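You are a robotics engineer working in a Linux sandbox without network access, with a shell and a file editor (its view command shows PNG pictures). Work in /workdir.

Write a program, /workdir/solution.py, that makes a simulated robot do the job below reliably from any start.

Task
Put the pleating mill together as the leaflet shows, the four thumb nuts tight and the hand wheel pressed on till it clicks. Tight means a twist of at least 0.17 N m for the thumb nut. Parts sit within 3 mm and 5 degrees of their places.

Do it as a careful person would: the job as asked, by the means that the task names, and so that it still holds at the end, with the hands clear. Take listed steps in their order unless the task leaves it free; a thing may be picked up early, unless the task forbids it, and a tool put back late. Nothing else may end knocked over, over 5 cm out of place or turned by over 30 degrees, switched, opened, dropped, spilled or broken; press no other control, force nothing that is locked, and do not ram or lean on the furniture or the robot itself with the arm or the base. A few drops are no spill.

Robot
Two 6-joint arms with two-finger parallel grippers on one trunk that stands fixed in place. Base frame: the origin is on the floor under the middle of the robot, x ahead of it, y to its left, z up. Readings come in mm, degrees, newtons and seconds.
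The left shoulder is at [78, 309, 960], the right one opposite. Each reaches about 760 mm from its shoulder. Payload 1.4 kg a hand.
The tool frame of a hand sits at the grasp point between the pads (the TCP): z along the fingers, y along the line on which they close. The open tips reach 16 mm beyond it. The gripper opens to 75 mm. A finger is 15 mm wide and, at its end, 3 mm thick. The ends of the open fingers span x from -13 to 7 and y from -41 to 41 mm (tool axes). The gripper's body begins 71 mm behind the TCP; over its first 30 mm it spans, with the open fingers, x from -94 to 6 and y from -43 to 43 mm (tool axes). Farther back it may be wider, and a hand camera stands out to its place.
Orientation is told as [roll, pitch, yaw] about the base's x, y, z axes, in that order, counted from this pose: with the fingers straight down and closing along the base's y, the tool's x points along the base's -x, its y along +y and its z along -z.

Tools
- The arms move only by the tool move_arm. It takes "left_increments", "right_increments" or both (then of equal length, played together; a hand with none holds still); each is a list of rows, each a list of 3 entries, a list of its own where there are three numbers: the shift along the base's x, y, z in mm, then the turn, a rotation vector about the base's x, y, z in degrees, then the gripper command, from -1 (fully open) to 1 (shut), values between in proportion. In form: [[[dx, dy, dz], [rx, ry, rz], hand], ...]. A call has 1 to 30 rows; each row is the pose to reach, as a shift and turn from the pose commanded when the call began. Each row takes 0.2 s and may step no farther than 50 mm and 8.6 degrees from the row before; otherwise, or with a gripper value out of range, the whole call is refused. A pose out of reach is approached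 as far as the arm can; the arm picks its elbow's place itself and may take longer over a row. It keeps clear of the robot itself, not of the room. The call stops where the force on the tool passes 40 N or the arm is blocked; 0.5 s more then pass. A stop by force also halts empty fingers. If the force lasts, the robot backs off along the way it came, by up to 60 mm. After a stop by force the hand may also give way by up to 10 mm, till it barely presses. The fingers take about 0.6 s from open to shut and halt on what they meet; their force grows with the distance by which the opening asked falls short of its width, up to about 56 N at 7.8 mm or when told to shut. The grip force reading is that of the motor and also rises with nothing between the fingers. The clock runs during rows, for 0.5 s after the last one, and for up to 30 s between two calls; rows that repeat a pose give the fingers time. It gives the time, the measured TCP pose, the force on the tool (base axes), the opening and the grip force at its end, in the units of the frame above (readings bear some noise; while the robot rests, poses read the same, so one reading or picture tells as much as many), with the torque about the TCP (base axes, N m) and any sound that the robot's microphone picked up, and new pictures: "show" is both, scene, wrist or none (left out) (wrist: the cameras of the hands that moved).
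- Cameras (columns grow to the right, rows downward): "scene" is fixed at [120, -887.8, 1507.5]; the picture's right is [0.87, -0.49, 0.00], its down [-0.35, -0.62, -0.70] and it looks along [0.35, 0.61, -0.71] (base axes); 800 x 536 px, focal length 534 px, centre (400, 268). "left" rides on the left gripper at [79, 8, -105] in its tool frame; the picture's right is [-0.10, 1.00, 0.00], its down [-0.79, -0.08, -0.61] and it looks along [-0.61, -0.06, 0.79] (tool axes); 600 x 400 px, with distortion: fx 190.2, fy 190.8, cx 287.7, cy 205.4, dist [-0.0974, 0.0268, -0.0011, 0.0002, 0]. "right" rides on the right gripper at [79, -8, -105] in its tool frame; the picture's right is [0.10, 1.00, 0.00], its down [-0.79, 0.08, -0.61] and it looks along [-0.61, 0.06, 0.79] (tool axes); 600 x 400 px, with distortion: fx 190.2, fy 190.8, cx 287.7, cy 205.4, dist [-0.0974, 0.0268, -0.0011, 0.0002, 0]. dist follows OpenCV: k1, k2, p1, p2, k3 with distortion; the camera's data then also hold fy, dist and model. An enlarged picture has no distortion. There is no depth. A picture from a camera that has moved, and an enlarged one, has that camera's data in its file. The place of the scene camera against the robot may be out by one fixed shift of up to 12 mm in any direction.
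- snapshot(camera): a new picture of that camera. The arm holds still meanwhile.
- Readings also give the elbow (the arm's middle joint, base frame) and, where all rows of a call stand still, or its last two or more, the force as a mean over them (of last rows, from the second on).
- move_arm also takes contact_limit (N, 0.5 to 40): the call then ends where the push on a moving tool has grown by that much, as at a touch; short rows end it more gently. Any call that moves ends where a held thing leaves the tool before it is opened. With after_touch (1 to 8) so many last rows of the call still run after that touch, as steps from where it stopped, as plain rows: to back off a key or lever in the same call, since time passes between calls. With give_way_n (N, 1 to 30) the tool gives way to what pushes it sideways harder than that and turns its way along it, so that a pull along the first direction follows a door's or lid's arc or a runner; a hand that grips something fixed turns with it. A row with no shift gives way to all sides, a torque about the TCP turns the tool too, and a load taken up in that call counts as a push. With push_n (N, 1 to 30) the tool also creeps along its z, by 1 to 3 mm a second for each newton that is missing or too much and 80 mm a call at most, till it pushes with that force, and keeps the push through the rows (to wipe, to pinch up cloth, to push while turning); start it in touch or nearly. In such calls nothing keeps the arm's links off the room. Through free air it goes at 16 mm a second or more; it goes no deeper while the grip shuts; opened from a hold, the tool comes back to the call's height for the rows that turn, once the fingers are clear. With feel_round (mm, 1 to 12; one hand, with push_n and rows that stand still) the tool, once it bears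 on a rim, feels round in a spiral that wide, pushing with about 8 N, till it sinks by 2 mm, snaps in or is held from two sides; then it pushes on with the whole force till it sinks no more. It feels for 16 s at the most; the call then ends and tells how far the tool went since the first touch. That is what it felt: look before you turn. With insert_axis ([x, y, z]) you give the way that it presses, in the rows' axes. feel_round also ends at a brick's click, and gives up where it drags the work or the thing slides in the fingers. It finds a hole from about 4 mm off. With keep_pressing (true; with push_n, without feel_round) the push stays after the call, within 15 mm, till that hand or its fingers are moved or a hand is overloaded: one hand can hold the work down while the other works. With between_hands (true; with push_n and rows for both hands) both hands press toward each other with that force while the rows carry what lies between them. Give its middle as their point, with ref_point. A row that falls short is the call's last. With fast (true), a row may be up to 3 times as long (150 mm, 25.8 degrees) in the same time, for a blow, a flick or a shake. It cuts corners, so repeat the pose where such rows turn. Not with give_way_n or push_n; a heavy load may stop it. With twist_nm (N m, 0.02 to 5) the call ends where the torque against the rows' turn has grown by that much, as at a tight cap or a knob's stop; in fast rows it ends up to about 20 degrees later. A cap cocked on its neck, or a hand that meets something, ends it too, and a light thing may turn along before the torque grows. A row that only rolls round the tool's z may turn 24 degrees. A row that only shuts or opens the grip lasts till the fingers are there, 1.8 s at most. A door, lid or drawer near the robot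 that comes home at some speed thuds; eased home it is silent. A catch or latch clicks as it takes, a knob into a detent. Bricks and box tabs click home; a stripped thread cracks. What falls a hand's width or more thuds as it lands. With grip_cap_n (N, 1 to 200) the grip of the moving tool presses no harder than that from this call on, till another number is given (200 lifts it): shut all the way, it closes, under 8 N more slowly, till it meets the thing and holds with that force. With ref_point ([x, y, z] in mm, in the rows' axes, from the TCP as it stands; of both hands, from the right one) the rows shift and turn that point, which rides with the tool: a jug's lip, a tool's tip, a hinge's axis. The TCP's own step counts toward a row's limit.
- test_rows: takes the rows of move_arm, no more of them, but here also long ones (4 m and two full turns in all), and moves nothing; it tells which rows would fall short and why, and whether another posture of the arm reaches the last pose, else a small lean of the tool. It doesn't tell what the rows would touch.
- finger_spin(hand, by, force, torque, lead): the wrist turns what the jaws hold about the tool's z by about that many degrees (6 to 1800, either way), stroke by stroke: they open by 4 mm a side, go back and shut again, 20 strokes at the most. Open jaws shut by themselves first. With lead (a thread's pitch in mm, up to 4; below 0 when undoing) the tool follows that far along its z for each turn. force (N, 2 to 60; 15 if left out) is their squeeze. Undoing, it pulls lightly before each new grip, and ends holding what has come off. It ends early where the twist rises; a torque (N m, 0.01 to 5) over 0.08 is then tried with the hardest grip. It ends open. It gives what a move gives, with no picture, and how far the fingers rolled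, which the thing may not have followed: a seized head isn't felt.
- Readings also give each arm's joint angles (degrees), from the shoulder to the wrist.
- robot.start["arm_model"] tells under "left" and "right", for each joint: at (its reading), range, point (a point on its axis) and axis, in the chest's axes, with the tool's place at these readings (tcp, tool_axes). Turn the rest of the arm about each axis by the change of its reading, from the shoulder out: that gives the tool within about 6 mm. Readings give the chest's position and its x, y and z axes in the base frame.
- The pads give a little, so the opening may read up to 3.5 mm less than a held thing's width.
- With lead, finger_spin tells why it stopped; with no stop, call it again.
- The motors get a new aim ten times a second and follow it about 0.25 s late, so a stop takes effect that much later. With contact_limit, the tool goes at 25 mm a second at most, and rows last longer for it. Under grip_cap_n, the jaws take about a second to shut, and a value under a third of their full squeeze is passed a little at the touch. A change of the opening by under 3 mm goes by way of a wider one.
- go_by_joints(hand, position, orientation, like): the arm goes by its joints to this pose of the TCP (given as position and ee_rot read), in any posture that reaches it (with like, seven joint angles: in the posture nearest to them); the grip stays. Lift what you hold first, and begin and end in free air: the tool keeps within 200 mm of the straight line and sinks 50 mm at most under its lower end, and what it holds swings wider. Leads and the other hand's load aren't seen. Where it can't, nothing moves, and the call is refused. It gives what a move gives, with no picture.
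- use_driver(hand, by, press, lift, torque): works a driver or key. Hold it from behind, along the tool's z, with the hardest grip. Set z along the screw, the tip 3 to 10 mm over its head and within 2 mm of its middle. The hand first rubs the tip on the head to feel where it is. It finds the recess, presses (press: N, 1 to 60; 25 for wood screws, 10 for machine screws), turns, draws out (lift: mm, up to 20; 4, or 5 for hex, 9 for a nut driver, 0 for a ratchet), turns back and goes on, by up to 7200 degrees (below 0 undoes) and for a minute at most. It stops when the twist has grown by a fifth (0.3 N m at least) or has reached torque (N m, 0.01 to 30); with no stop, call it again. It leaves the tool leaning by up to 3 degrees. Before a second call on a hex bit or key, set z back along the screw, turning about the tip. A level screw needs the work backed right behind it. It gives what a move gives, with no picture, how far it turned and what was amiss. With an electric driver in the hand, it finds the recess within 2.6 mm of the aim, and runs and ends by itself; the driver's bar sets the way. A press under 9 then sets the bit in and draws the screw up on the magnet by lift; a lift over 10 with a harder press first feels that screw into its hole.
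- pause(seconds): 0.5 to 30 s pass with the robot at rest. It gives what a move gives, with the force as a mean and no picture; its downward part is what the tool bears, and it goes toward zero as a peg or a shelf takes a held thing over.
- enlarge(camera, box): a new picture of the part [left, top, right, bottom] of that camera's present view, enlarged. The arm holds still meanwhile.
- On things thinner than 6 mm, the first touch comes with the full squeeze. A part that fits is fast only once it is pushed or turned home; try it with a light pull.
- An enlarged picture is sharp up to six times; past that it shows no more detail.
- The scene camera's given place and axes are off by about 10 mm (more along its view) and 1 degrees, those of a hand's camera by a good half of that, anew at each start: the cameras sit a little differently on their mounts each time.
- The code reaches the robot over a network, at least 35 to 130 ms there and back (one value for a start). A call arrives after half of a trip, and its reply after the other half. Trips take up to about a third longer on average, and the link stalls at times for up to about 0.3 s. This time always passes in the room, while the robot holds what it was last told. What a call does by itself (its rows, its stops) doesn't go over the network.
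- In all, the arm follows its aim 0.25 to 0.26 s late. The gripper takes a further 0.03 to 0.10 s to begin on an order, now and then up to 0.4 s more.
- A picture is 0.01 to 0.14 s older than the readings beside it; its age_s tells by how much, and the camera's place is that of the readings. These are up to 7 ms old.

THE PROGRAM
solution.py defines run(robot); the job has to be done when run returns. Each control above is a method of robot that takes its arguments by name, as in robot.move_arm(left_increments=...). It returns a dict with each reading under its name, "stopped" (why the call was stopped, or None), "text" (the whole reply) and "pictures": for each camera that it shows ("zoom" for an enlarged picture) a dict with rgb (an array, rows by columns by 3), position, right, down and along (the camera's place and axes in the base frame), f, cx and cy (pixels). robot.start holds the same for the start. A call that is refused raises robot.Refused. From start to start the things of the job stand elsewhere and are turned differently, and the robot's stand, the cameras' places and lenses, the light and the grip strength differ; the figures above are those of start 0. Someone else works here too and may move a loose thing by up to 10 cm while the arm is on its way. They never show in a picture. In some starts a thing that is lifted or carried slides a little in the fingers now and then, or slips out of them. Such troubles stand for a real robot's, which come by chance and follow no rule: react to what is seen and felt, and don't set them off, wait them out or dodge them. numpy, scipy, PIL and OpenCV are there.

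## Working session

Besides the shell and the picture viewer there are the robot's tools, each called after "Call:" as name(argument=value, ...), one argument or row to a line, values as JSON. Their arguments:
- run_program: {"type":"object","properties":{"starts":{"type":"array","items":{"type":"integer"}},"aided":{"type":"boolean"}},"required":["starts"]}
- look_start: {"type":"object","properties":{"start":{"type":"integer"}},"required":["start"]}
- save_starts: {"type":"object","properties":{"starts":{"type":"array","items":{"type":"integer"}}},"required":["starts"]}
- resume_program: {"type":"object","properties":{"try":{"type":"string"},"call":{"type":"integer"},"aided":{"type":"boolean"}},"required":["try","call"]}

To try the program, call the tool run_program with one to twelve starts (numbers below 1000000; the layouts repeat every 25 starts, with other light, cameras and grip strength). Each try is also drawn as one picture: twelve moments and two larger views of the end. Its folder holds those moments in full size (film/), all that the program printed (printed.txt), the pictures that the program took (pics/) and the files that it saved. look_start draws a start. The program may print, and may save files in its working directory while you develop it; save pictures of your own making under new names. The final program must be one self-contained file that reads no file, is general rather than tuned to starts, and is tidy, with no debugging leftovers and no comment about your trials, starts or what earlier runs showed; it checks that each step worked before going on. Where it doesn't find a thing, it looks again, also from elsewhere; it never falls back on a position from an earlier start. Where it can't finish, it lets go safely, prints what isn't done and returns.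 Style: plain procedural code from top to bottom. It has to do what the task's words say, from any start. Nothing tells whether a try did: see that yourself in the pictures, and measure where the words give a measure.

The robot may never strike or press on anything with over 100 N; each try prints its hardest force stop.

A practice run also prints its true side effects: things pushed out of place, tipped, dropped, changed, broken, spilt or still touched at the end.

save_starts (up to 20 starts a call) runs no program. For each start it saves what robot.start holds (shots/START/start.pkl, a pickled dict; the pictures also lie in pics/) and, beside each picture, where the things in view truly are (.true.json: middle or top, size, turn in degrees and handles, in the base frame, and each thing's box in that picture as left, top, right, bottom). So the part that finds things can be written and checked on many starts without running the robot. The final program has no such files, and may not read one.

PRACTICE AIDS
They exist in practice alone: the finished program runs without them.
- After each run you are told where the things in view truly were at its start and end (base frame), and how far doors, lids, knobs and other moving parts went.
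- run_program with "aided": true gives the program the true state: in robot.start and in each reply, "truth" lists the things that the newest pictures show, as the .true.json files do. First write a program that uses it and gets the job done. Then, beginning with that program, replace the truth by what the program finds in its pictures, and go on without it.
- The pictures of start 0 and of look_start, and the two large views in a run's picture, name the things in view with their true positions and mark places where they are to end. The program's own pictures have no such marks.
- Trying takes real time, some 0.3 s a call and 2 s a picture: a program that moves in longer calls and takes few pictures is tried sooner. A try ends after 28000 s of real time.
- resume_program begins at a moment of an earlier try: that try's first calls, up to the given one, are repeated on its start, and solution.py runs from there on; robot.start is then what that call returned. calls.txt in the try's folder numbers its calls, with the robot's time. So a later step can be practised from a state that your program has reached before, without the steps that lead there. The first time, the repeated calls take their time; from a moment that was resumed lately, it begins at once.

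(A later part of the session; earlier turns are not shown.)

Call:
run_program(
  starts=[26,28,29,36],
)

```text
start 26: the program ran to its end; ended at 414 s after 260 calls; force stops 0; side effects: mil upper is still touched; picture: runs/022_start26/film.png
truly, at the start (base frame, mm): steel roller middle [614.0, -340.0, 743.0], turned 14.0 degrees; brass roller middle [669.0, -325.0, 745.0], turned 9.0 degrees; slotted cheek middle [578.0, 142.0, 749.0], turned -101.0 degrees; pressure bar middle [653.0, -207.0, 726.0], turned -144.0 degrees; side guide middle [477.0, -11.0, 728.0], turned -95.0 degrees; slotted cheek middle [370.0, -134.0, 749.0], turned 102.0 degrees; pressure bar middle [552.0, -43.0, 726.0], turned 108.0 degrees; side guide middle [435.0, 48.0, 728.0], turned 134.0 degrees; feed block middle [657.0, 24.0, 738.0], turned -115.0 degrees; catch tray middle [535.0, -470.0, 731.0], turned -92.0 degrees; top plate middle [447.0, -583.0, 732.0], turned -103.0 degrees; die spring middle [532.0, 62.0, 730.0], turned -128.0 degrees; die spring middle [497.0, 224.0, 730.0], turned -172.0 degrees; die spring middle [341.0, -240.0, 730.0], turned -82.0 degrees; die spring middle [332.0, -77.0, 730.0], turned 60.0 degrees; hand wheel middle [550.0, -342.0, 747.0], turned 120.0 degrees
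truly, at the end (base frame, mm): steel roller middle [505.0, -187.0, 756.0], turned 5.0 degrees; brass roller middle [504.0, -179.0, 783.0], turned 2.0 degrees; slotted cheek middle [504.0, -224.0, 761.0], turned 90.0 degrees; pressure bar middle [653.0, -207.0, 726.0], turned -144.0 degrees; side guide middle [477.0, -11.0, 728.0], turned -95.0 degrees; slotted cheek middle [505.0, -137.0, 761.0], turned 90.0 degrees; pressure bar middle [552.0, -43.0, 726.0], turned 108.0 degrees; side guide middle [435.0, 48.0, 728.0], turned 134.0 degrees; feed block middle [657.0, 24.0, 738.0], turned -115.0 degrees; catch tray middle [535.0, -470.0, 731.0], turned -92.0 degrees; top plate middle [447.0, -583.0, 732.0], turned -103.0 degrees; die spring middle [532.0, 62.0, 730.0], turned -128.0 degrees; die spring middle [497.0, 224.0, 730.0], turned -172.0 degrees; die spring middle [341.0, -240.0, 730.0], turned -82.0 degrees; die spring middle [332.0, -77.0, 730.0], turned 60.0 degrees; hand wheel middle [551.0, -342.0, 747.0], turned 10.0 degrees
Not done: brass roller
wall 659 cpu 84 views 112

start 28: the program ran to its end; ended at 344 s after 211 calls; force stops 0; side effects: mil lower is still touched; picture: runs/022_start28/film.png
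truly, at the start (base frame, mm): steel roller middle [534.0, -268.0, 743.0], turned -9.0 degrees; brass roller middle [591.0, -275.0, 745.0], turned -14.0 degrees; slotted cheek middle [458.0, 289.0, 749.0], turned -67.0 degrees; pressure bar middle [476.0, 121.0, 726.0], turned 63.0 degrees; side guide middle [390.0, 231.0, 728.0], turned -87.0 degrees; slotted cheek middle [650.0, -109.0, 749.0], turned 121.0 degrees; pressure bar middle [576.0, 121.0, 726.0], turned -140.0 degrees; side guide middle [383.0, 156.0, 728.0], turned 178.0 degrees; feed block middle [636.0, 236.0, 738.0], turned -138.0 degrees; catch tray middle [681.0, -443.0, 731.0], turned 26.0 degrees; top plate middle [356.0, -126.0, 732.0], turned -9.0 degrees; die spring middle [458.0, 236.0, 730.0], turned 178.0 degrees; die spring middle [550.0, 37.0, 730.0], turned 26.0 degrees; die spring middle [453.0, 28.0, 730.0], turned -8.0 degrees; die spring middle [410.0, 49.0, 730.0], turned 127.0 degrees; hand wheel middle [475.0, -246.0, 747.0], turned 98.0 degrees
truly, at the end (base frame, mm): steel roller middle [505.0, -87.0, 764.0], turned 16.0 degrees; brass roller middle [591.0, -275.0, 745.0], turned -14.0 degrees; slotted cheek middle [504.0, -37.0, 761.0], turned -90.0 degrees; pressure bar middle [476.0, 121.0, 726.0], turned 63.0 degrees; side guide middle [390.0, 231.0, 728.0], turned -87.0 degrees; slotted cheek middle [506.0, -123.0, 761.0], turned 91.0 degrees; pressure bar middle [576.0, 121.0, 726.0], turned -140.0 degrees; side guide middle [383.0, 156.0, 728.0], turned 178.0 degrees; feed block middle [636.0, 236.0, 738.0], turned -138.0 degrees; catch tray middle [681.0, -443.0, 731.0], turned 26.0 degrees; top plate middle [356.0, -126.0, 732.0], turned -9.0 degrees; die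 spring middle [458.0, 236.0, 730.0], turned 178.0 degrees; die spring middle [550.0, 37.0, 730.0], turned 26.0 degrees; die spring middle [453.0, 28.0, 730.0], turned -8.0 degrees; die spring middle [410.0, 49.0, 730.0], turned 127.0 degrees; hand wheel middle [475.0, -246.0, 747.0], turned -13.0 degrees
Not done: steel roller
wall 570 cpu 75 views 97

start 29: the program ran to its end; ended at 986 s after 591 calls; force stops 0; side effects: mil spring2 is still touched; picture: runs/022_start29/film.png
truly, at the start (base frame, mm): steel roller middle [559.0, -219.0, 743.0], turned 6.0 degrees; brass roller middle [616.0, -211.0, 745.0], turned 1.0 degrees; slotted cheek middle [430.0, 259.0, 749.0], turned -82.0 degrees; pressure bar middle [433.0, 182.0, 726.0], turned 129.0 degrees; side guide middle [487.0, 322.0, 728.0], turned -118.0 degrees; slotted cheek middle [360.0, 14.0, 749.0], turned 106.0 degrees; pressure bar middle [610.0, 137.0, 726.0], turned 160.0 degrees; side guide middle [536.0, 205.0, 728.0], turned 15.0 degrees; feed block middle [596.0, 384.0, 738.0], turned 58.0 degrees; catch tray middle [644.0, -71.0, 731.0], turned 102.0 degrees; top plate middle [397.0, -276.0, 732.0], turned -177.0 degrees; die spring middle [436.0, 413.0, 730.0], turned -149.0 degrees; die spring middle [473.0, -93.0, 730.0], turned 159.0 degrees; die spring middle [708.0, 136.0, 730.0], turned -22.0 degrees; die spring middle [603.0, 205.0, 730.0], turned 70.0 degrees; hand wheel middle [496.0, -212.0, 747.0], turned 112.0 degrees
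truly, at the end (base frame, mm): steel roller middle [505.0, 13.0, 756.0], turned 0.0 degrees; brass roller middle [505.0, 20.0, 782.0], turned -180.0 degrees; slotted cheek middle [505.0, -23.0, 761.0], turned -90.0 degrees; pressure bar middle [505.0, 62.0, 795.0], turned 90.0 degrees; side guide middle [461.0, 43.0, 776.0], turned -90.0 degrees; slotted cheek middle [505.0, 63.0, 761.0], turned 90.0 degrees; pressure bar middle [506.0, -23.0, 795.0], turned 90.0 degrees; side guide middle [461.0, -3.0, 776.0], turned 90.0 degrees; feed block middle [461.0, 20.0, 750.0], turned 90.0 degrees; catch tray middle [554.0, 20.0, 746.0], turned 90.0 degrees; top plate middle [397.0, -276.0, 732.0], turned -177.0 degrees; die spring middle [531.0, 63.0, 811.0], turned -83.0 degrees; die spring middle [531.0, -23.0, 811.0], turned 121.0 degrees; die spring middle [479.0, -23.0, 824.0], turned -42.0 degrees; die spring middle [479.0, 63.0, 811.0], turned 87.0 degrees; hand wheel middle [496.0, -212.0, 747.0], turned 1.0 degrees
Not done: spring
wall 1393 cpu 166 views 232

start 36: the program ran to its end; ended at 383 s after 214 calls; force stops 0; side effects: mil cheek1 on the floor; picture: runs/022_start36/film.png
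truly, at the start (base frame, mm): steel roller middle [542.0, -357.0, 743.0], turned 7.0 degrees; brass roller middle [599.0, -347.0, 745.0], turned 2.0 degrees; slotted cheek middle [560.0, 31.0, 749.0], turned -16.0 degrees; pressure bar middle [631.0, 53.0, 726.0], turned -10.0 degrees; side guide middle [618.0, 213.0, 728.0], turned -138.0 degrees; slotted cheek middle [710.0, 178.0, 749.0], turned 22.0 degrees; pressure bar middle [439.0, 147.0, 726.0], turned 62.0 degrees; side guide middle [422.0, 50.0, 728.0], turned 109.0 degrees; feed block middle [486.0, 269.0, 738.0], turned 30.0 degrees; catch tray middle [523.0, -244.0, 731.0], turned 96.0 degrees; top plate middle [541.0, -576.0, 732.0], turned -10.0 degrees; die spring middle [392.0, 88.0, 730.0], turned -100.0 degrees; die spring middle [514.0, 132.0, 730.0], turned -119.0 degrees; die spring middle [584.0, 134.0, 730.0], turned -165.0 degrees; die spring middle [437.0, -145.0, 730.0], turned -46.0 degrees; hand wheel middle [479.0, -351.0, 747.0], turned 113.0 degrees
truly, at the end (base frame, mm): steel roller middle [542.0, -357.0, 743.0], turned 7.0 degrees; brass roller middle [599.0, -347.0, 745.0], turned 2.0 degrees; slotted cheek middle [555.0, -87.0, 761.0], turned -90.0 degrees; pressure bar middle [631.0, 53.0, 726.0], turned -10.0 degrees; side guide middle [618.0, 213.0, 728.0], turned -138.0 degrees; slotted cheek middle [575.0, 84.0, 9.0], turned -143.0 degrees; pressure bar middle [439.0, 147.0, 726.0], turned 62.0 degrees; side guide middle [422.0, 50.0, 728.0], turned 109.0 degrees; feed block middle [486.0, 269.0, 738.0], turned 30.0 degrees; catch tray middle [553.0, -249.0, 731.0], turned 99.0 degrees; top plate middle [541.0, -576.0, 732.0], turned -10.0 degrees; die spring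 middle [392.0, 88.0, 730.0], turned -100.0 degrees; die spring middle [514.0, 132.0, 730.0], turned -119.0 degrees; die spring middle [584.0, 134.0, 730.0], turned -165.0 degrees; die spring middle [437.0, -145.0, 730.0], turned -46.0 degrees; hand wheel middle [479.0, -351.0, 747.0], turned 113.0 degrees
Not done: cheek
wall 594 cpu 105 views 97
```

```bash
cd /workdir; for d in runs/022*; do echo $d; grep -E "MARK|IN |STOP|!!|Error|forget" $d/say.txt | cut -c1-110; done
```

```text
runs/022_start26
 120 c70 v39 MARK cheek
 166 c97 v48 IN [ 1.31  0.17 -0.88  0.4  -0.06 -0.02]
 170 c100 v49 MARK cheek
 252 c145 v62 IN [ 0.2  -0.68  1.09  0.1  -0.35 -0.16]
 256 c148 v63 MARK steel roller
 294 c171 v73 IN [ 0.16 -0.18  4.46  0.16  0.26  0.06]
 298 c174 v74 MARK brass roller
 342 c198 v83 IN [ 0.3   0.36 16.8   1.97  0.1   0.17]
 361 c211 v87 IN [ 0.63 -2.15  5.25 -1.15 -0.07  0.08]
 374 c221 v91 IN [ 0.34 -2.2   5.41 -0.63 -0.06  0.2 ]
 383 c229 v95 IN [ 0.26  0.75 18.01  1.02  0.18 -0.14]
 390 c237 v100 IN [ 0.4   0.58 17.87  0.59  0.01 -0.06]
 399 c245 v104 IN [ 0.25  0.62 18.57  0.59 -0.07 -0.19]
 405 c252 v108 IN [ 0.2  -2.1   4.23 -0.3   0.17 -0.1 ]
 414 c260 v112 IN [-0.02 -1.87  4.46  0.06  0.4  -0.01]
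runs/022_start28
 125 c71 v40 MARK cheek
 168 c95 v49 IN [ 0.91  0.26  2.86 -0.35 -0.22 -0.03]
 172 c98 v50 MARK cheek
 215 c123 v59 IN [ 0.86 -0.71  0.72 -0.61 -0.01 -0.06]
 219 c126 v60 MARK steel roller
 259 c148 v69 IN [ 0.94 -1.91  8.81 -0.    0.06 -0.68]
 268 c156 v73 IN [ 0.88 -1.72  8.57  0.03  0.26 -0.63]
 279 c164 v77 IN [ 2.07  1.12 39.53  0.64 -0.18 -0.1 ]
 288 c172 v81 IN [ 1.04 -1.21  7.76  0.27  0.05 -0.65]
 302 c182 v85 IN [ 0.88 -1.53  8.27  0.39  0.   -0.71]
 319 c193 v89 IN [ 0.89 -1.18  7.62  0.12 -0.07 -0.73]
 331 c202 v93 IN [ 0.82 -1.24  7.68  0.15 -0.16 -0.62]
 343 c211 v97 IN [ 0.91 -1.62  8.02  0.69  0.17 -0.7 ]
runs/022_start29
 123 c69 v38 MARK cheek
 168 c94 v47 IN [ 0.46  0.49  0.21 -0.21 -0.03  0.12]
 173 c97 v48 MARK cheek
 224 c127 v57 IN [ 0.7   0.25 -0.15 -0.29 -0.12 -0.07]
 228 c130 v58 MARK steel roller
 281 c158 v67 IN [-0.04 -1.25  5.43  0.28 -0.21 -0.11]
 286 c161 v68 MARK brass roller
 318 c182 v77 IN [ 0.13 -2.19  3.73  0.41 -0.2  -0.1 ]
 322 c185 v78 MARK feed block
 366 c208 v87 IN [ 2.2   0.01  0.62 -0.15 -0.67  0.09]
 370 c211 v88 MARK side guide
 400 c230 v97 IN [ 2.48 -0.83  9.07  0.12 -1.47  0.1 ]
 411 c239 v101 IN [ 2.39  0.17 -0.72 -0.4  -0.18 -0.15]
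 415 c242 v102 MARK side guide
 449 c263 v111 IN [ 1.62 -0.    0.15 -0.55 -0.15 -0.1 ]
 453 c266 v112 MARK tray
 549 c311 v125 IN [ 4.91 -0.29 26.15 -1.06 -1.09  0.24]
 553 c314 v126 MARK pressure bar
 593 c339 v135 IN [ 1.76 -0.43 -1.46 -0.11 -0.3   0.02]
 597 c342 v136 MARK pressure bar
 642 c368 v145 IN [ 0.58 -0.32  0.98 -0.1   0.1  -0.28]
 646 c371 v146 MARK spring
 684 c394 v155 IN [ 1.16  0.85 -0.79 -0.21 -0.31 -0.46]
 688 c397 v156 MARK spring
 725 c419 v165 IN [ 3.73  0.94 32.5   0.26 -0.73  0.02]
 737 c429 v170 IN [-0.03  0.03 28.33  0.56  0.37 -0.03]
 754 c440 v174 IN [ 4.95  1.78 32.42  0.59 -1.07 -0.11]
 767 c450 v178 IN [-0.37 -0.09  2.88  0.44  0.35  0.46]
 772 c453 v179 MARK spring
 819 c481 v188 IN [-1.9   0.74  1.69 -0.54  0.32 -0.15]
 824 c484 v189 MARK spring
 899 c525 v202 IN [-0.1   0.03 14.53 -0.26 -0.67  0.4 ]
 912 c536 v207 IN [-0.08  0.12  9.09  0.9   0.61  0.19]
 934 c549 v211 IN [ 0.   -0.01 14.96  0.06 -0.14 -0.02]
 941 c556 v215 IN [ 0.05 -0.15 13.87  0.36  0.22 -0.23]
 950 c563 v219 IN [ 1.74 -0.25 34.51  0.08 -0.47 -0.08]
 961 c573 v224 IN [ 0.15 -0.18 15.19  0.04 -0.13 -0.  ]
 969 c580 v228 IN [ 0.51  0.1  33.1   0.21  0.06  0.23]
 986 c591 v232 IN [ 0.19 -0.15 14.4   0.61  0.23 -0.24]
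runs/022_start36
 124 c70 v39 MARK cheek
 172 c96 v48 IN [ 1.12  0.03  2.7   0.08 -0.68 -0.18]
 176 c99 v49 MARK cheek
 230 c123 v54 forget cheek [351.68  -7.69 720.  ]
 296 c162 v73 forget tray [ 523.06 -243.63  718.99]
 300 c164 v74 forget cheek [ 490.28 -285.7   719.8 ]
```

```bash
cd /workdir; ls; wc -l src/*.py
```

```text
build.py
dev
ls_truth.py
pics
runs
shots
solution.py
src
start0
   84 src/a_math.py
  219 src/b_arms.py
   74 src/c_shapes.py
  176 src/d_vision.py
  192 src/e_parts.py
  197 src/f_calibration.py
  150 src/g_finding.py
  337 src/h_planning.py
  254 src/i_handling.py
   77 src/z_run.py
 1760 total
```

```bash
cd /workdir; cat src/i_handling.py src/z_run.py
```

```text
# ---------------------------------------------------------------- picking up and putting down

WEIGHTS = {'steel roller': 3.0, 'brass roller': 3.3, 'cheek': 1.4, 'pressure bar': 1.0, 'top plate': 1.0, 'feed block': 0.7}


def miss_of(hand, T):
    """How far aside the tool, or the underside of what it holds, is from where it would be with the tool at T."""
    held, points = arms[hand]['held'], np.zeros((1, 3))
    if held is not None:
        corners = SHAPES[held['kind']]['corners']
        points = apply(held['grip'], corners * [0.7, 0.7, 0])
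    return norm((apply(tool_pose(hand), points) - apply(T, points))[:, :2]).max()


def come_down(hand, T, tolerance):
    """Comes to T from above and always from the same side, so that friction and play act alike each time.

    The joints stick and slip, so it tries till the readings are near enough."""
    above = chain(hand, joints_for(hand, raised(hand, T, 7))[0] + [0.55, 0, 0, 0, 0.5, 0.5])[0]
    for attempt in range(6):
        stopped = follow(hand, straight(aimed_pose(hand), above) + [between(above, T, share) for share in [0, *eased(3, 2)]], trust=0.75)
        say('  down', (tool_pose(hand) - T)[:3, 3], miss_of(hand, T))  # dev
        if stopped or miss_of(hand, T) < tolerance * (1 + 0.15 * attempt) and abs(tool_pose(hand)[2, 3] - T[2, 3]) < 1.5 + 0.2 * attempt:
            break
    arms[hand]['told'] = None
    return stopped


def sink(hand, height, pace, **options):
    """Goes straight down from there till the tool is at this height."""
    T = aimed_pose(hand)
    return move(hand, [shifted(T, [0, 0, height - T[2, 3]])], pace, trust=0, **options)


def let_arm_rest(hand):
    if room_to_move(hand, tool_pose(hand)) < 45:
        wait(0.7)


def forget(thing):
    say('forget', thing['kind'], thing['T'][:3, 3])  # dev
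    job['things'] = [other for other in job['things'] if other is not thing]


def recheck(view, thing, reach):
    """Brings a loose part's pose up to date, or forgets the part if it is gone. Gives how far it lay from where it was expected."""
    others, before = solids(others_than(thing)), thing['T']
    if share_in_sight(view, SHAPES[thing['kind']], before, others) < 0.5:
        return 0
    T, score = search_near(view, thing['kind'], before, others, reach)
    say('recheck', thing['kind'], offset(before, T), score, np.array(job['why']))  # dev
    if score < 0.27:
        forget(thing)
        return np.inf
    thing['T'] = T
    return norm(corners_of(thing) - apply(before, SHAPES[thing['kind']]['corners'])).max()


def is_clear(hand, T, opening, things):
    return room_to_move(hand, T) > -3 and headroom(T, hand_points(hand, opening), height_maps(things), floor=TABLE)[0, 0] > -1


def way_out(T):
    """The steepest direction along the pads."""
    return unit(np.array([0, 0, 1]) - T[2, 1] * T[:3, 1])


def is_holding(hand):
    return arms[hand]['held'] is not None and -5 < opening_of(hand) - arms[hand]['held']['width'] < 4


def held_solid(hand):
    held = arms[hand]['held']
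    return SHAPES[held['kind']], tool_pose(hand) @ held['grip']


def fit_held(hand, views, wide):
    """Finds how the part sits between the pads; gives the share of its edges that were seen where they should be."""
    held, tool = arms[hand]['held'], views[0]['tool']
    shape, T, others = SHAPES[held['kind']], tool @ held['grip'], solids(others_than())
    R = np.kron(np.eye(2), held['grip'][:3, :3])
    stiffness = R.T @ np.diag(1 / np.square([3, 0.4, 3, 1, 5, 1] if wide else [0.7, 0.2, 0.7, 0.3, 1, 0.3])) @ R
    if wide:
        poses = [tool @ pose([0, 0, 6], ry(angle)) @ pose([0, 0, -6]) @ held['grip'] for angle in span(wide, 3)]
        moves = grid(span(wide, 1.0), [0], span(wide, 1.0)) @ tool[:3, :3].T
        T, _ = best_match(views[0], shape, poses, moves, others, slack=3)
    T, share, _ = fit_shape(views, shape, T, stiffness, others, (7, 6, 5, 4, 3, 2.5, 2, 2), tool @ held['grip'])
    say('held', offset(inv(held['grip']), inv(T) @ tool), share)  # dev
    if share > 0.25:
        held['grip'] = inv(tool) @ T
    return share


def look_at_held(hand):
    shape, T = held_solid(hand)
    return look_at(hand, arms[hand]['held']['kind'], T, 8)


def pick(plan):
    """Takes up the part as planned. Gives False where things are not as expected, so that it is planned anew."""
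    hand, thing, opening = plan['hand'], plan['thing'], plan['openings'][0]
    relative = inv(thing['T']) @ plan['tools'][0]
    if travel(hand, raised(hand, plan['tools'][0], 50), opening):
        return False
    let_arm_rest(hand)
    view = look_at(hand, thing['kind'], thing['T'], 40)
    if recheck(view, thing, 12) > 14:
        return False
    for other in others_than(thing):
        if other['state'] == 'loose' and norm(other['T'][:2, 3] - thing['T'][:2, 3]) < 70:
            recheck(view, other, 12)
    T = thing['T'] @ relative
    if not is_clear(hand, T, opening, others_than(thing)):
        return False
    near = shifted(T, 10 * way_out(T))
    above = inv(thing['T']) @ raised(hand, near, max(corners_of(thing)[:, 2].max() + 19 - near[2, 3], 1))
    near = inv(thing['T']) @ near
    if come_down(hand, thing['T'] @ above, 9) or recheck(look_at(hand, thing['kind'], thing['T']), thing, 4) > 6:
        return False
    if miss_of(hand, thing['T'] @ above) > 0.9 and come_down(hand, thing['T'] @ above, 0.9):
        return False
    T = thing['T'] @ relative
    stopped = move(hand, [thing['T'] @ near, T], 6)
    say('at grasp', offset(T, tool_pose(hand)), job['reply'][hand + '_force'])  # dev
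    if not stopped:
        set_opening(hand, plan['width'] - (4 if thing['kind'] == 'tray' else 11))
        grip = inv(plan['grasp']) if plan.get('askew') else inv(tool_pose(hand)) @ T @ inv(plan['grasp'])
        grip = pose(grip[:3, 3] * [1, 0, 1] + inv(plan['grasp'])[:3, 3] * [0, 1, 0], plan['grasp'][:3, :3].T)
        arms[hand]['held'] = thing
        thing.update(state='held', grip=grip, width=plan['width'])
        say('shut', opening_of(hand), job['reply'][hand + '_grasp_force'])  # dev
    if stopped or not is_holding(hand):
        let_go(hand, opening, 'loose')
        return False
    T, weight = tool_pose(hand), np.array([0, 0, -WEIGHTS.get(thing['kind'], 0.0)])
    follow(hand, [T] + straight(T, raised(hand, T, 28), 9), load=(weight, apply(grip, SHAPES[thing['kind']]['corners'].mean(0))))
    say('lifted', (tool_pose(hand) - T)[:3, 3])  # dev
    return is_holding(hand) and fit_held(hand, [look_at_held(hand)], 4) > 0.25


def let_go(hand, opening, state):
    """Opens the fingers and takes them up and away."""
    thing, T = arms[hand]['held'], tool_pose(hand)
    if thing is not None:
        thing.update(T=T @ thing['grip'], state=state)
    arms[hand]['held'] = None
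    follow(hand, [T] * 3, [arms[hand]['opening'], opening, opening], load=NO_LOAD)
    say('opened', (tool_pose(hand) - T)[:3, 3])  # dev
    T = shifted(T, 12 * way_out(T))
    move(hand, [T, raised(hand, T, 25)], step=12)


def put_down(hand, T, opening):
    """Sets the held part down on the table in the pose T."""
    held = arms[hand]['held']
    if travel(hand, raised(hand, T @ inv(held['grip']), 30)) or not is_holding(hand):
        return False
    fit_held(hand, [look_at_held(hand)], 4)
    goal = T @ inv(held['grip'])
    come_down(hand, shifted(goal, [0, 0, 6]), 9)
    sink(hand, goal[2, 3], 2.5)
    say('put', offset(goal, tool_pose(hand)))  # dev
    let_go(hand, opening, 'loose')
    held.update(T=pose([*held['T'][:2, 3], T[2, 3]], T[:3, :3]), relays=held.get('relays', 0) + 1)
    return True


# ---------------------------------------------------------------- putting parts into the mill

def mill_parts():
    return [(SHAPES[thing['kind']], thing['seat']) for thing in job['things'] if thing['state'] == 'placed']


def fit_mill(views, mill, others):
    """The mill's pose as it appears in these views, of which the last shows all of it, and how well it fits."""
    whole = joined([(SHAPES['base'], np.eye(4))] + mill_parts())
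    for reach, step, slack in ((4, 1.0, 2), (12, 1.5, 3)):
        T, _ = best_match(views[-1], whole, [mill], grid(span(reach, step), span(reach, step), span(reach / 2, 2)), others, slack)
        T, share, _ = fit_shape(views[-1:], whole, T, [3, 3, 3, 0.6, 0.6, 0.6], others, (6, 5, 4, 3, 2, 2))
        if share > 0.35:
            break
    before = T  # dev
    others = others + [(shape, T @ seat) for shape, seat in mill_parts()]
    T, fine, count = fit_shape(views, SHAPES['base'], T, [0.5, 0.5, 0.5, 0.2, 0.2, 0.2], others, (4, 3, 2.5, 2, 2))
    say('mill', offset(mill, T), share, offset(before, T)[:3], fine, count)  # dev
    return T if share > 0.25 else mill


def look_at_mill(hand, mill):
    return look(hand, apply(mill, SHAPES['base']['corners']), 0)


def sight(hand, mill, slip):
    """Looks at the held part and the mill together; gives the mill's pose as it appears from here."""
    shape, T = held_solid(hand)
    corners = apply(T, shape['corners'])
    views = [look(hand, np.vstack([corners, corners - [0, 0, 15]]), 10), look_at_mill(hand, mill)]
    if fit_held(hand, views[:1], slip) < 0.3 and not slip:
        fit_held(hand, views[:1], 6)
    return fit_mill(views, mill, [held_solid(hand)])


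def line_up(hand, place, mill):
    """Brings the held part to this place in the mill's frame, by sight."""
    held = arms[hand]['held']
    for _ in range(3):
        if come_down(hand, mill @ place @ inv(held['grip']), 9) or not is_holding(hand):
            return None
        mill = sight(hand, mill, 0)
        goal = mill @ place @ inv(held['grip'])
        say('line up', offset(mill @ place, tool_pose(hand) @ held['grip']), miss_of(hand, goal))  # dev
        if miss_of(hand, goal) < 4:
            break
    if miss_of(hand, goal) > 0.9:
        come_down(hand, goal, 0.8)
    return mill


def lower(hand, seat, height, pace):
    """Lowers the held part to this height over its seat, unless something holds it up; gives the height that it has come to."""
    grip, start = arms[hand]['held']['grip'], aimed_pose(hand)[2, 3]
    level = (seat @ inv(grip))[2, 3]
    for z in np.linspace(start, level + height, int(abs(start - level - height) / 36) + 2)[1:]:
        stopped = sink(hand, z, pace)
        say('lower', z - level, offset(seat, tool_pose(hand) @ grip), job['reply'][hand + '_force'])  # dev
        if stopped or tool_pose(hand)[2, 3] > z + 9:
            break
    return tool_pose(hand)[2, 3] - level


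def insert(hand, seat, drop, opening):
    """Lowers the held part into its seat, and lets go drop above it."""
    held = arms[hand]['held']
    entry = ENTRIES[held['kind']][0]
    over = shifted(seat, [0, 0, max(entry, drop) + 3])
    if travel(hand, job['mill'] @ shifted(over, [0, 0, 7]) @ inv(held['grip'])) or not is_holding(hand):
        return False
    let_arm_rest(hand)
    mill = sight(hand, job['mill'], 4)
    for attempt in range(8):
        mill = line_up(hand, over, mill)
        if mill is None:
            return False
        height = max(entry - 9, drop - 1.5)
        reached = lower(hand, mill @ seat, height, 2.2)
        if reached < entry - 3.5 and height > drop - 1.5:
            reached = lower(hand, mill @ seat, drop - 1.5, 6)
        say('IN', offset(sight(hand, mill, 0) @ seat, tool_pose(hand) @ held['grip']))  # dev
        if reached < drop + 3:
            let_go(hand, opening, 'placed')
            held.update(seat=seat, T=job['mill'] @ seat)
            look_at_mill(hand, mill)  # dev
            return True
    return False
# ---------------------------------------------------------------- the job

STEPS = ([('cheek', (0, y, 0)) for y in (43, -43)] + [('steel roller', (0, 0, 23.7)), ('brass roller', (0, 0, 49.1)), ('feed block', (-44, 0, 0))]
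         + [('side guide', (-44, y, 36)) for y in (23, -23)] + [('tray', (46.5, 0, 0))] + [('pressure bar', (0, y, 58)) for y in (43, -43)]
         + [('spring', (x, y, 70)) for x, y in POSTS] + [('top plate', (0, 0, 90))] + [('thumb nut', (x, y, 100)) for x, y in POSTS]
         + [('hand wheel', (0, -66, 23.7))])


def look_at_fingers(hand):
    lens = arms[hand]['lens']
    return enlarged(hand, np.array([-0.62, -0.29, 0.62, 0.54]) * lens['f'] + [lens['cx'], lens['cy']] * 2)


def get_ready():
    """Finds how the cameras sit, where the mill stands and how the arms err."""
    job.update(sightings=[], things=[])
    for hand, T in (('left', pose([330, 400, 960], tool_turn(10, 5))), ('right', pose([420, -110, 990], tool_turn(8, 15)))):
        views = [look_at_fingers(hand)]
        move(hand, [T], opening=22)
        error, share = fit_camera_mount(views + [look_at_fingers(hand)])
        say('mount', hand, error, share)  # dev
        arms[hand]['mount error'] = arms[hand]['errors'][10:16] = error
    set_opening('right', FULL_OPENING)
    view = look_wide('right')
    T, share = find_base(view, red_places(view), span(42, 6))
    say('base', T[:3, 3], turn_of(T), share)  # dev
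    job['mill'] = pose([T[0, 3], T[1, 3], BASE_TOP], rz(yaw_of(T)))
    note_sighting(view, T)
    calibrate_arm('right', 5)
    park('right')
    calibrate_arm('left', 5)
    arms['left']['parked'] = False
    job['things'] = [{'kind': 'base', 'T': job['mill'], 'state': 'fixed'}]
    say('mill', job['mill'][:3, 3], yaw_of(job['mill']), arms['right']['errors'], arms['left']['errors'], job['misses'].std(0))  # dev


def do_step(kind, seat):
    for attempt in range(6):
        if not things_of(kind, 'loose'):
            survey()
        plan = plan_step(kind, seat)
        if plan is None:
            return False
        hand = plan['hand']
        say('PLAN', kind, hand, plan['direct'], plan['cost'], plan['width'], plan['grasp'][:3, 3], [(T[:3, 3], round(tilt_of(T)), round(room_to_move(hand, T))) for T in plan['tools']], plan['openings'])  # dev
        if not pick(plan):
            if arms[hand]['held'] is not None:
                return False
            plan['thing']['shunned'] = plan['thing'].get('shunned', []) + [plan['tools'][0]]
            continue
        T = plan['tools'][1] @ inv(plan['grasp'])
        if not plan['direct']:
            if not put_down(hand, T, plan['openings'][1]):
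                return False
            continue
        T = inv(job['mill']) @ T
        plan['thing']['grip'] = plan['thing']['grip'] @ pose(R=T[:3, :3].T)
        return insert(hand, seat, T[2, 3] - seat[2, 3], plan['openings'][1])
    return False


def assemble():
    for kind, p in STEPS[job['done']:]:
        mark(kind)  # dev
        if job['done'] >= STOP: return  # dev
        if not do_step(kind, pose(p)):
            print('Not done:', kind)
            return
        job['done'] += 1


def run(robot):
    start_arms(robot)
    get_ready()
    survey()
    job['done'] = 0
    assemble()
```

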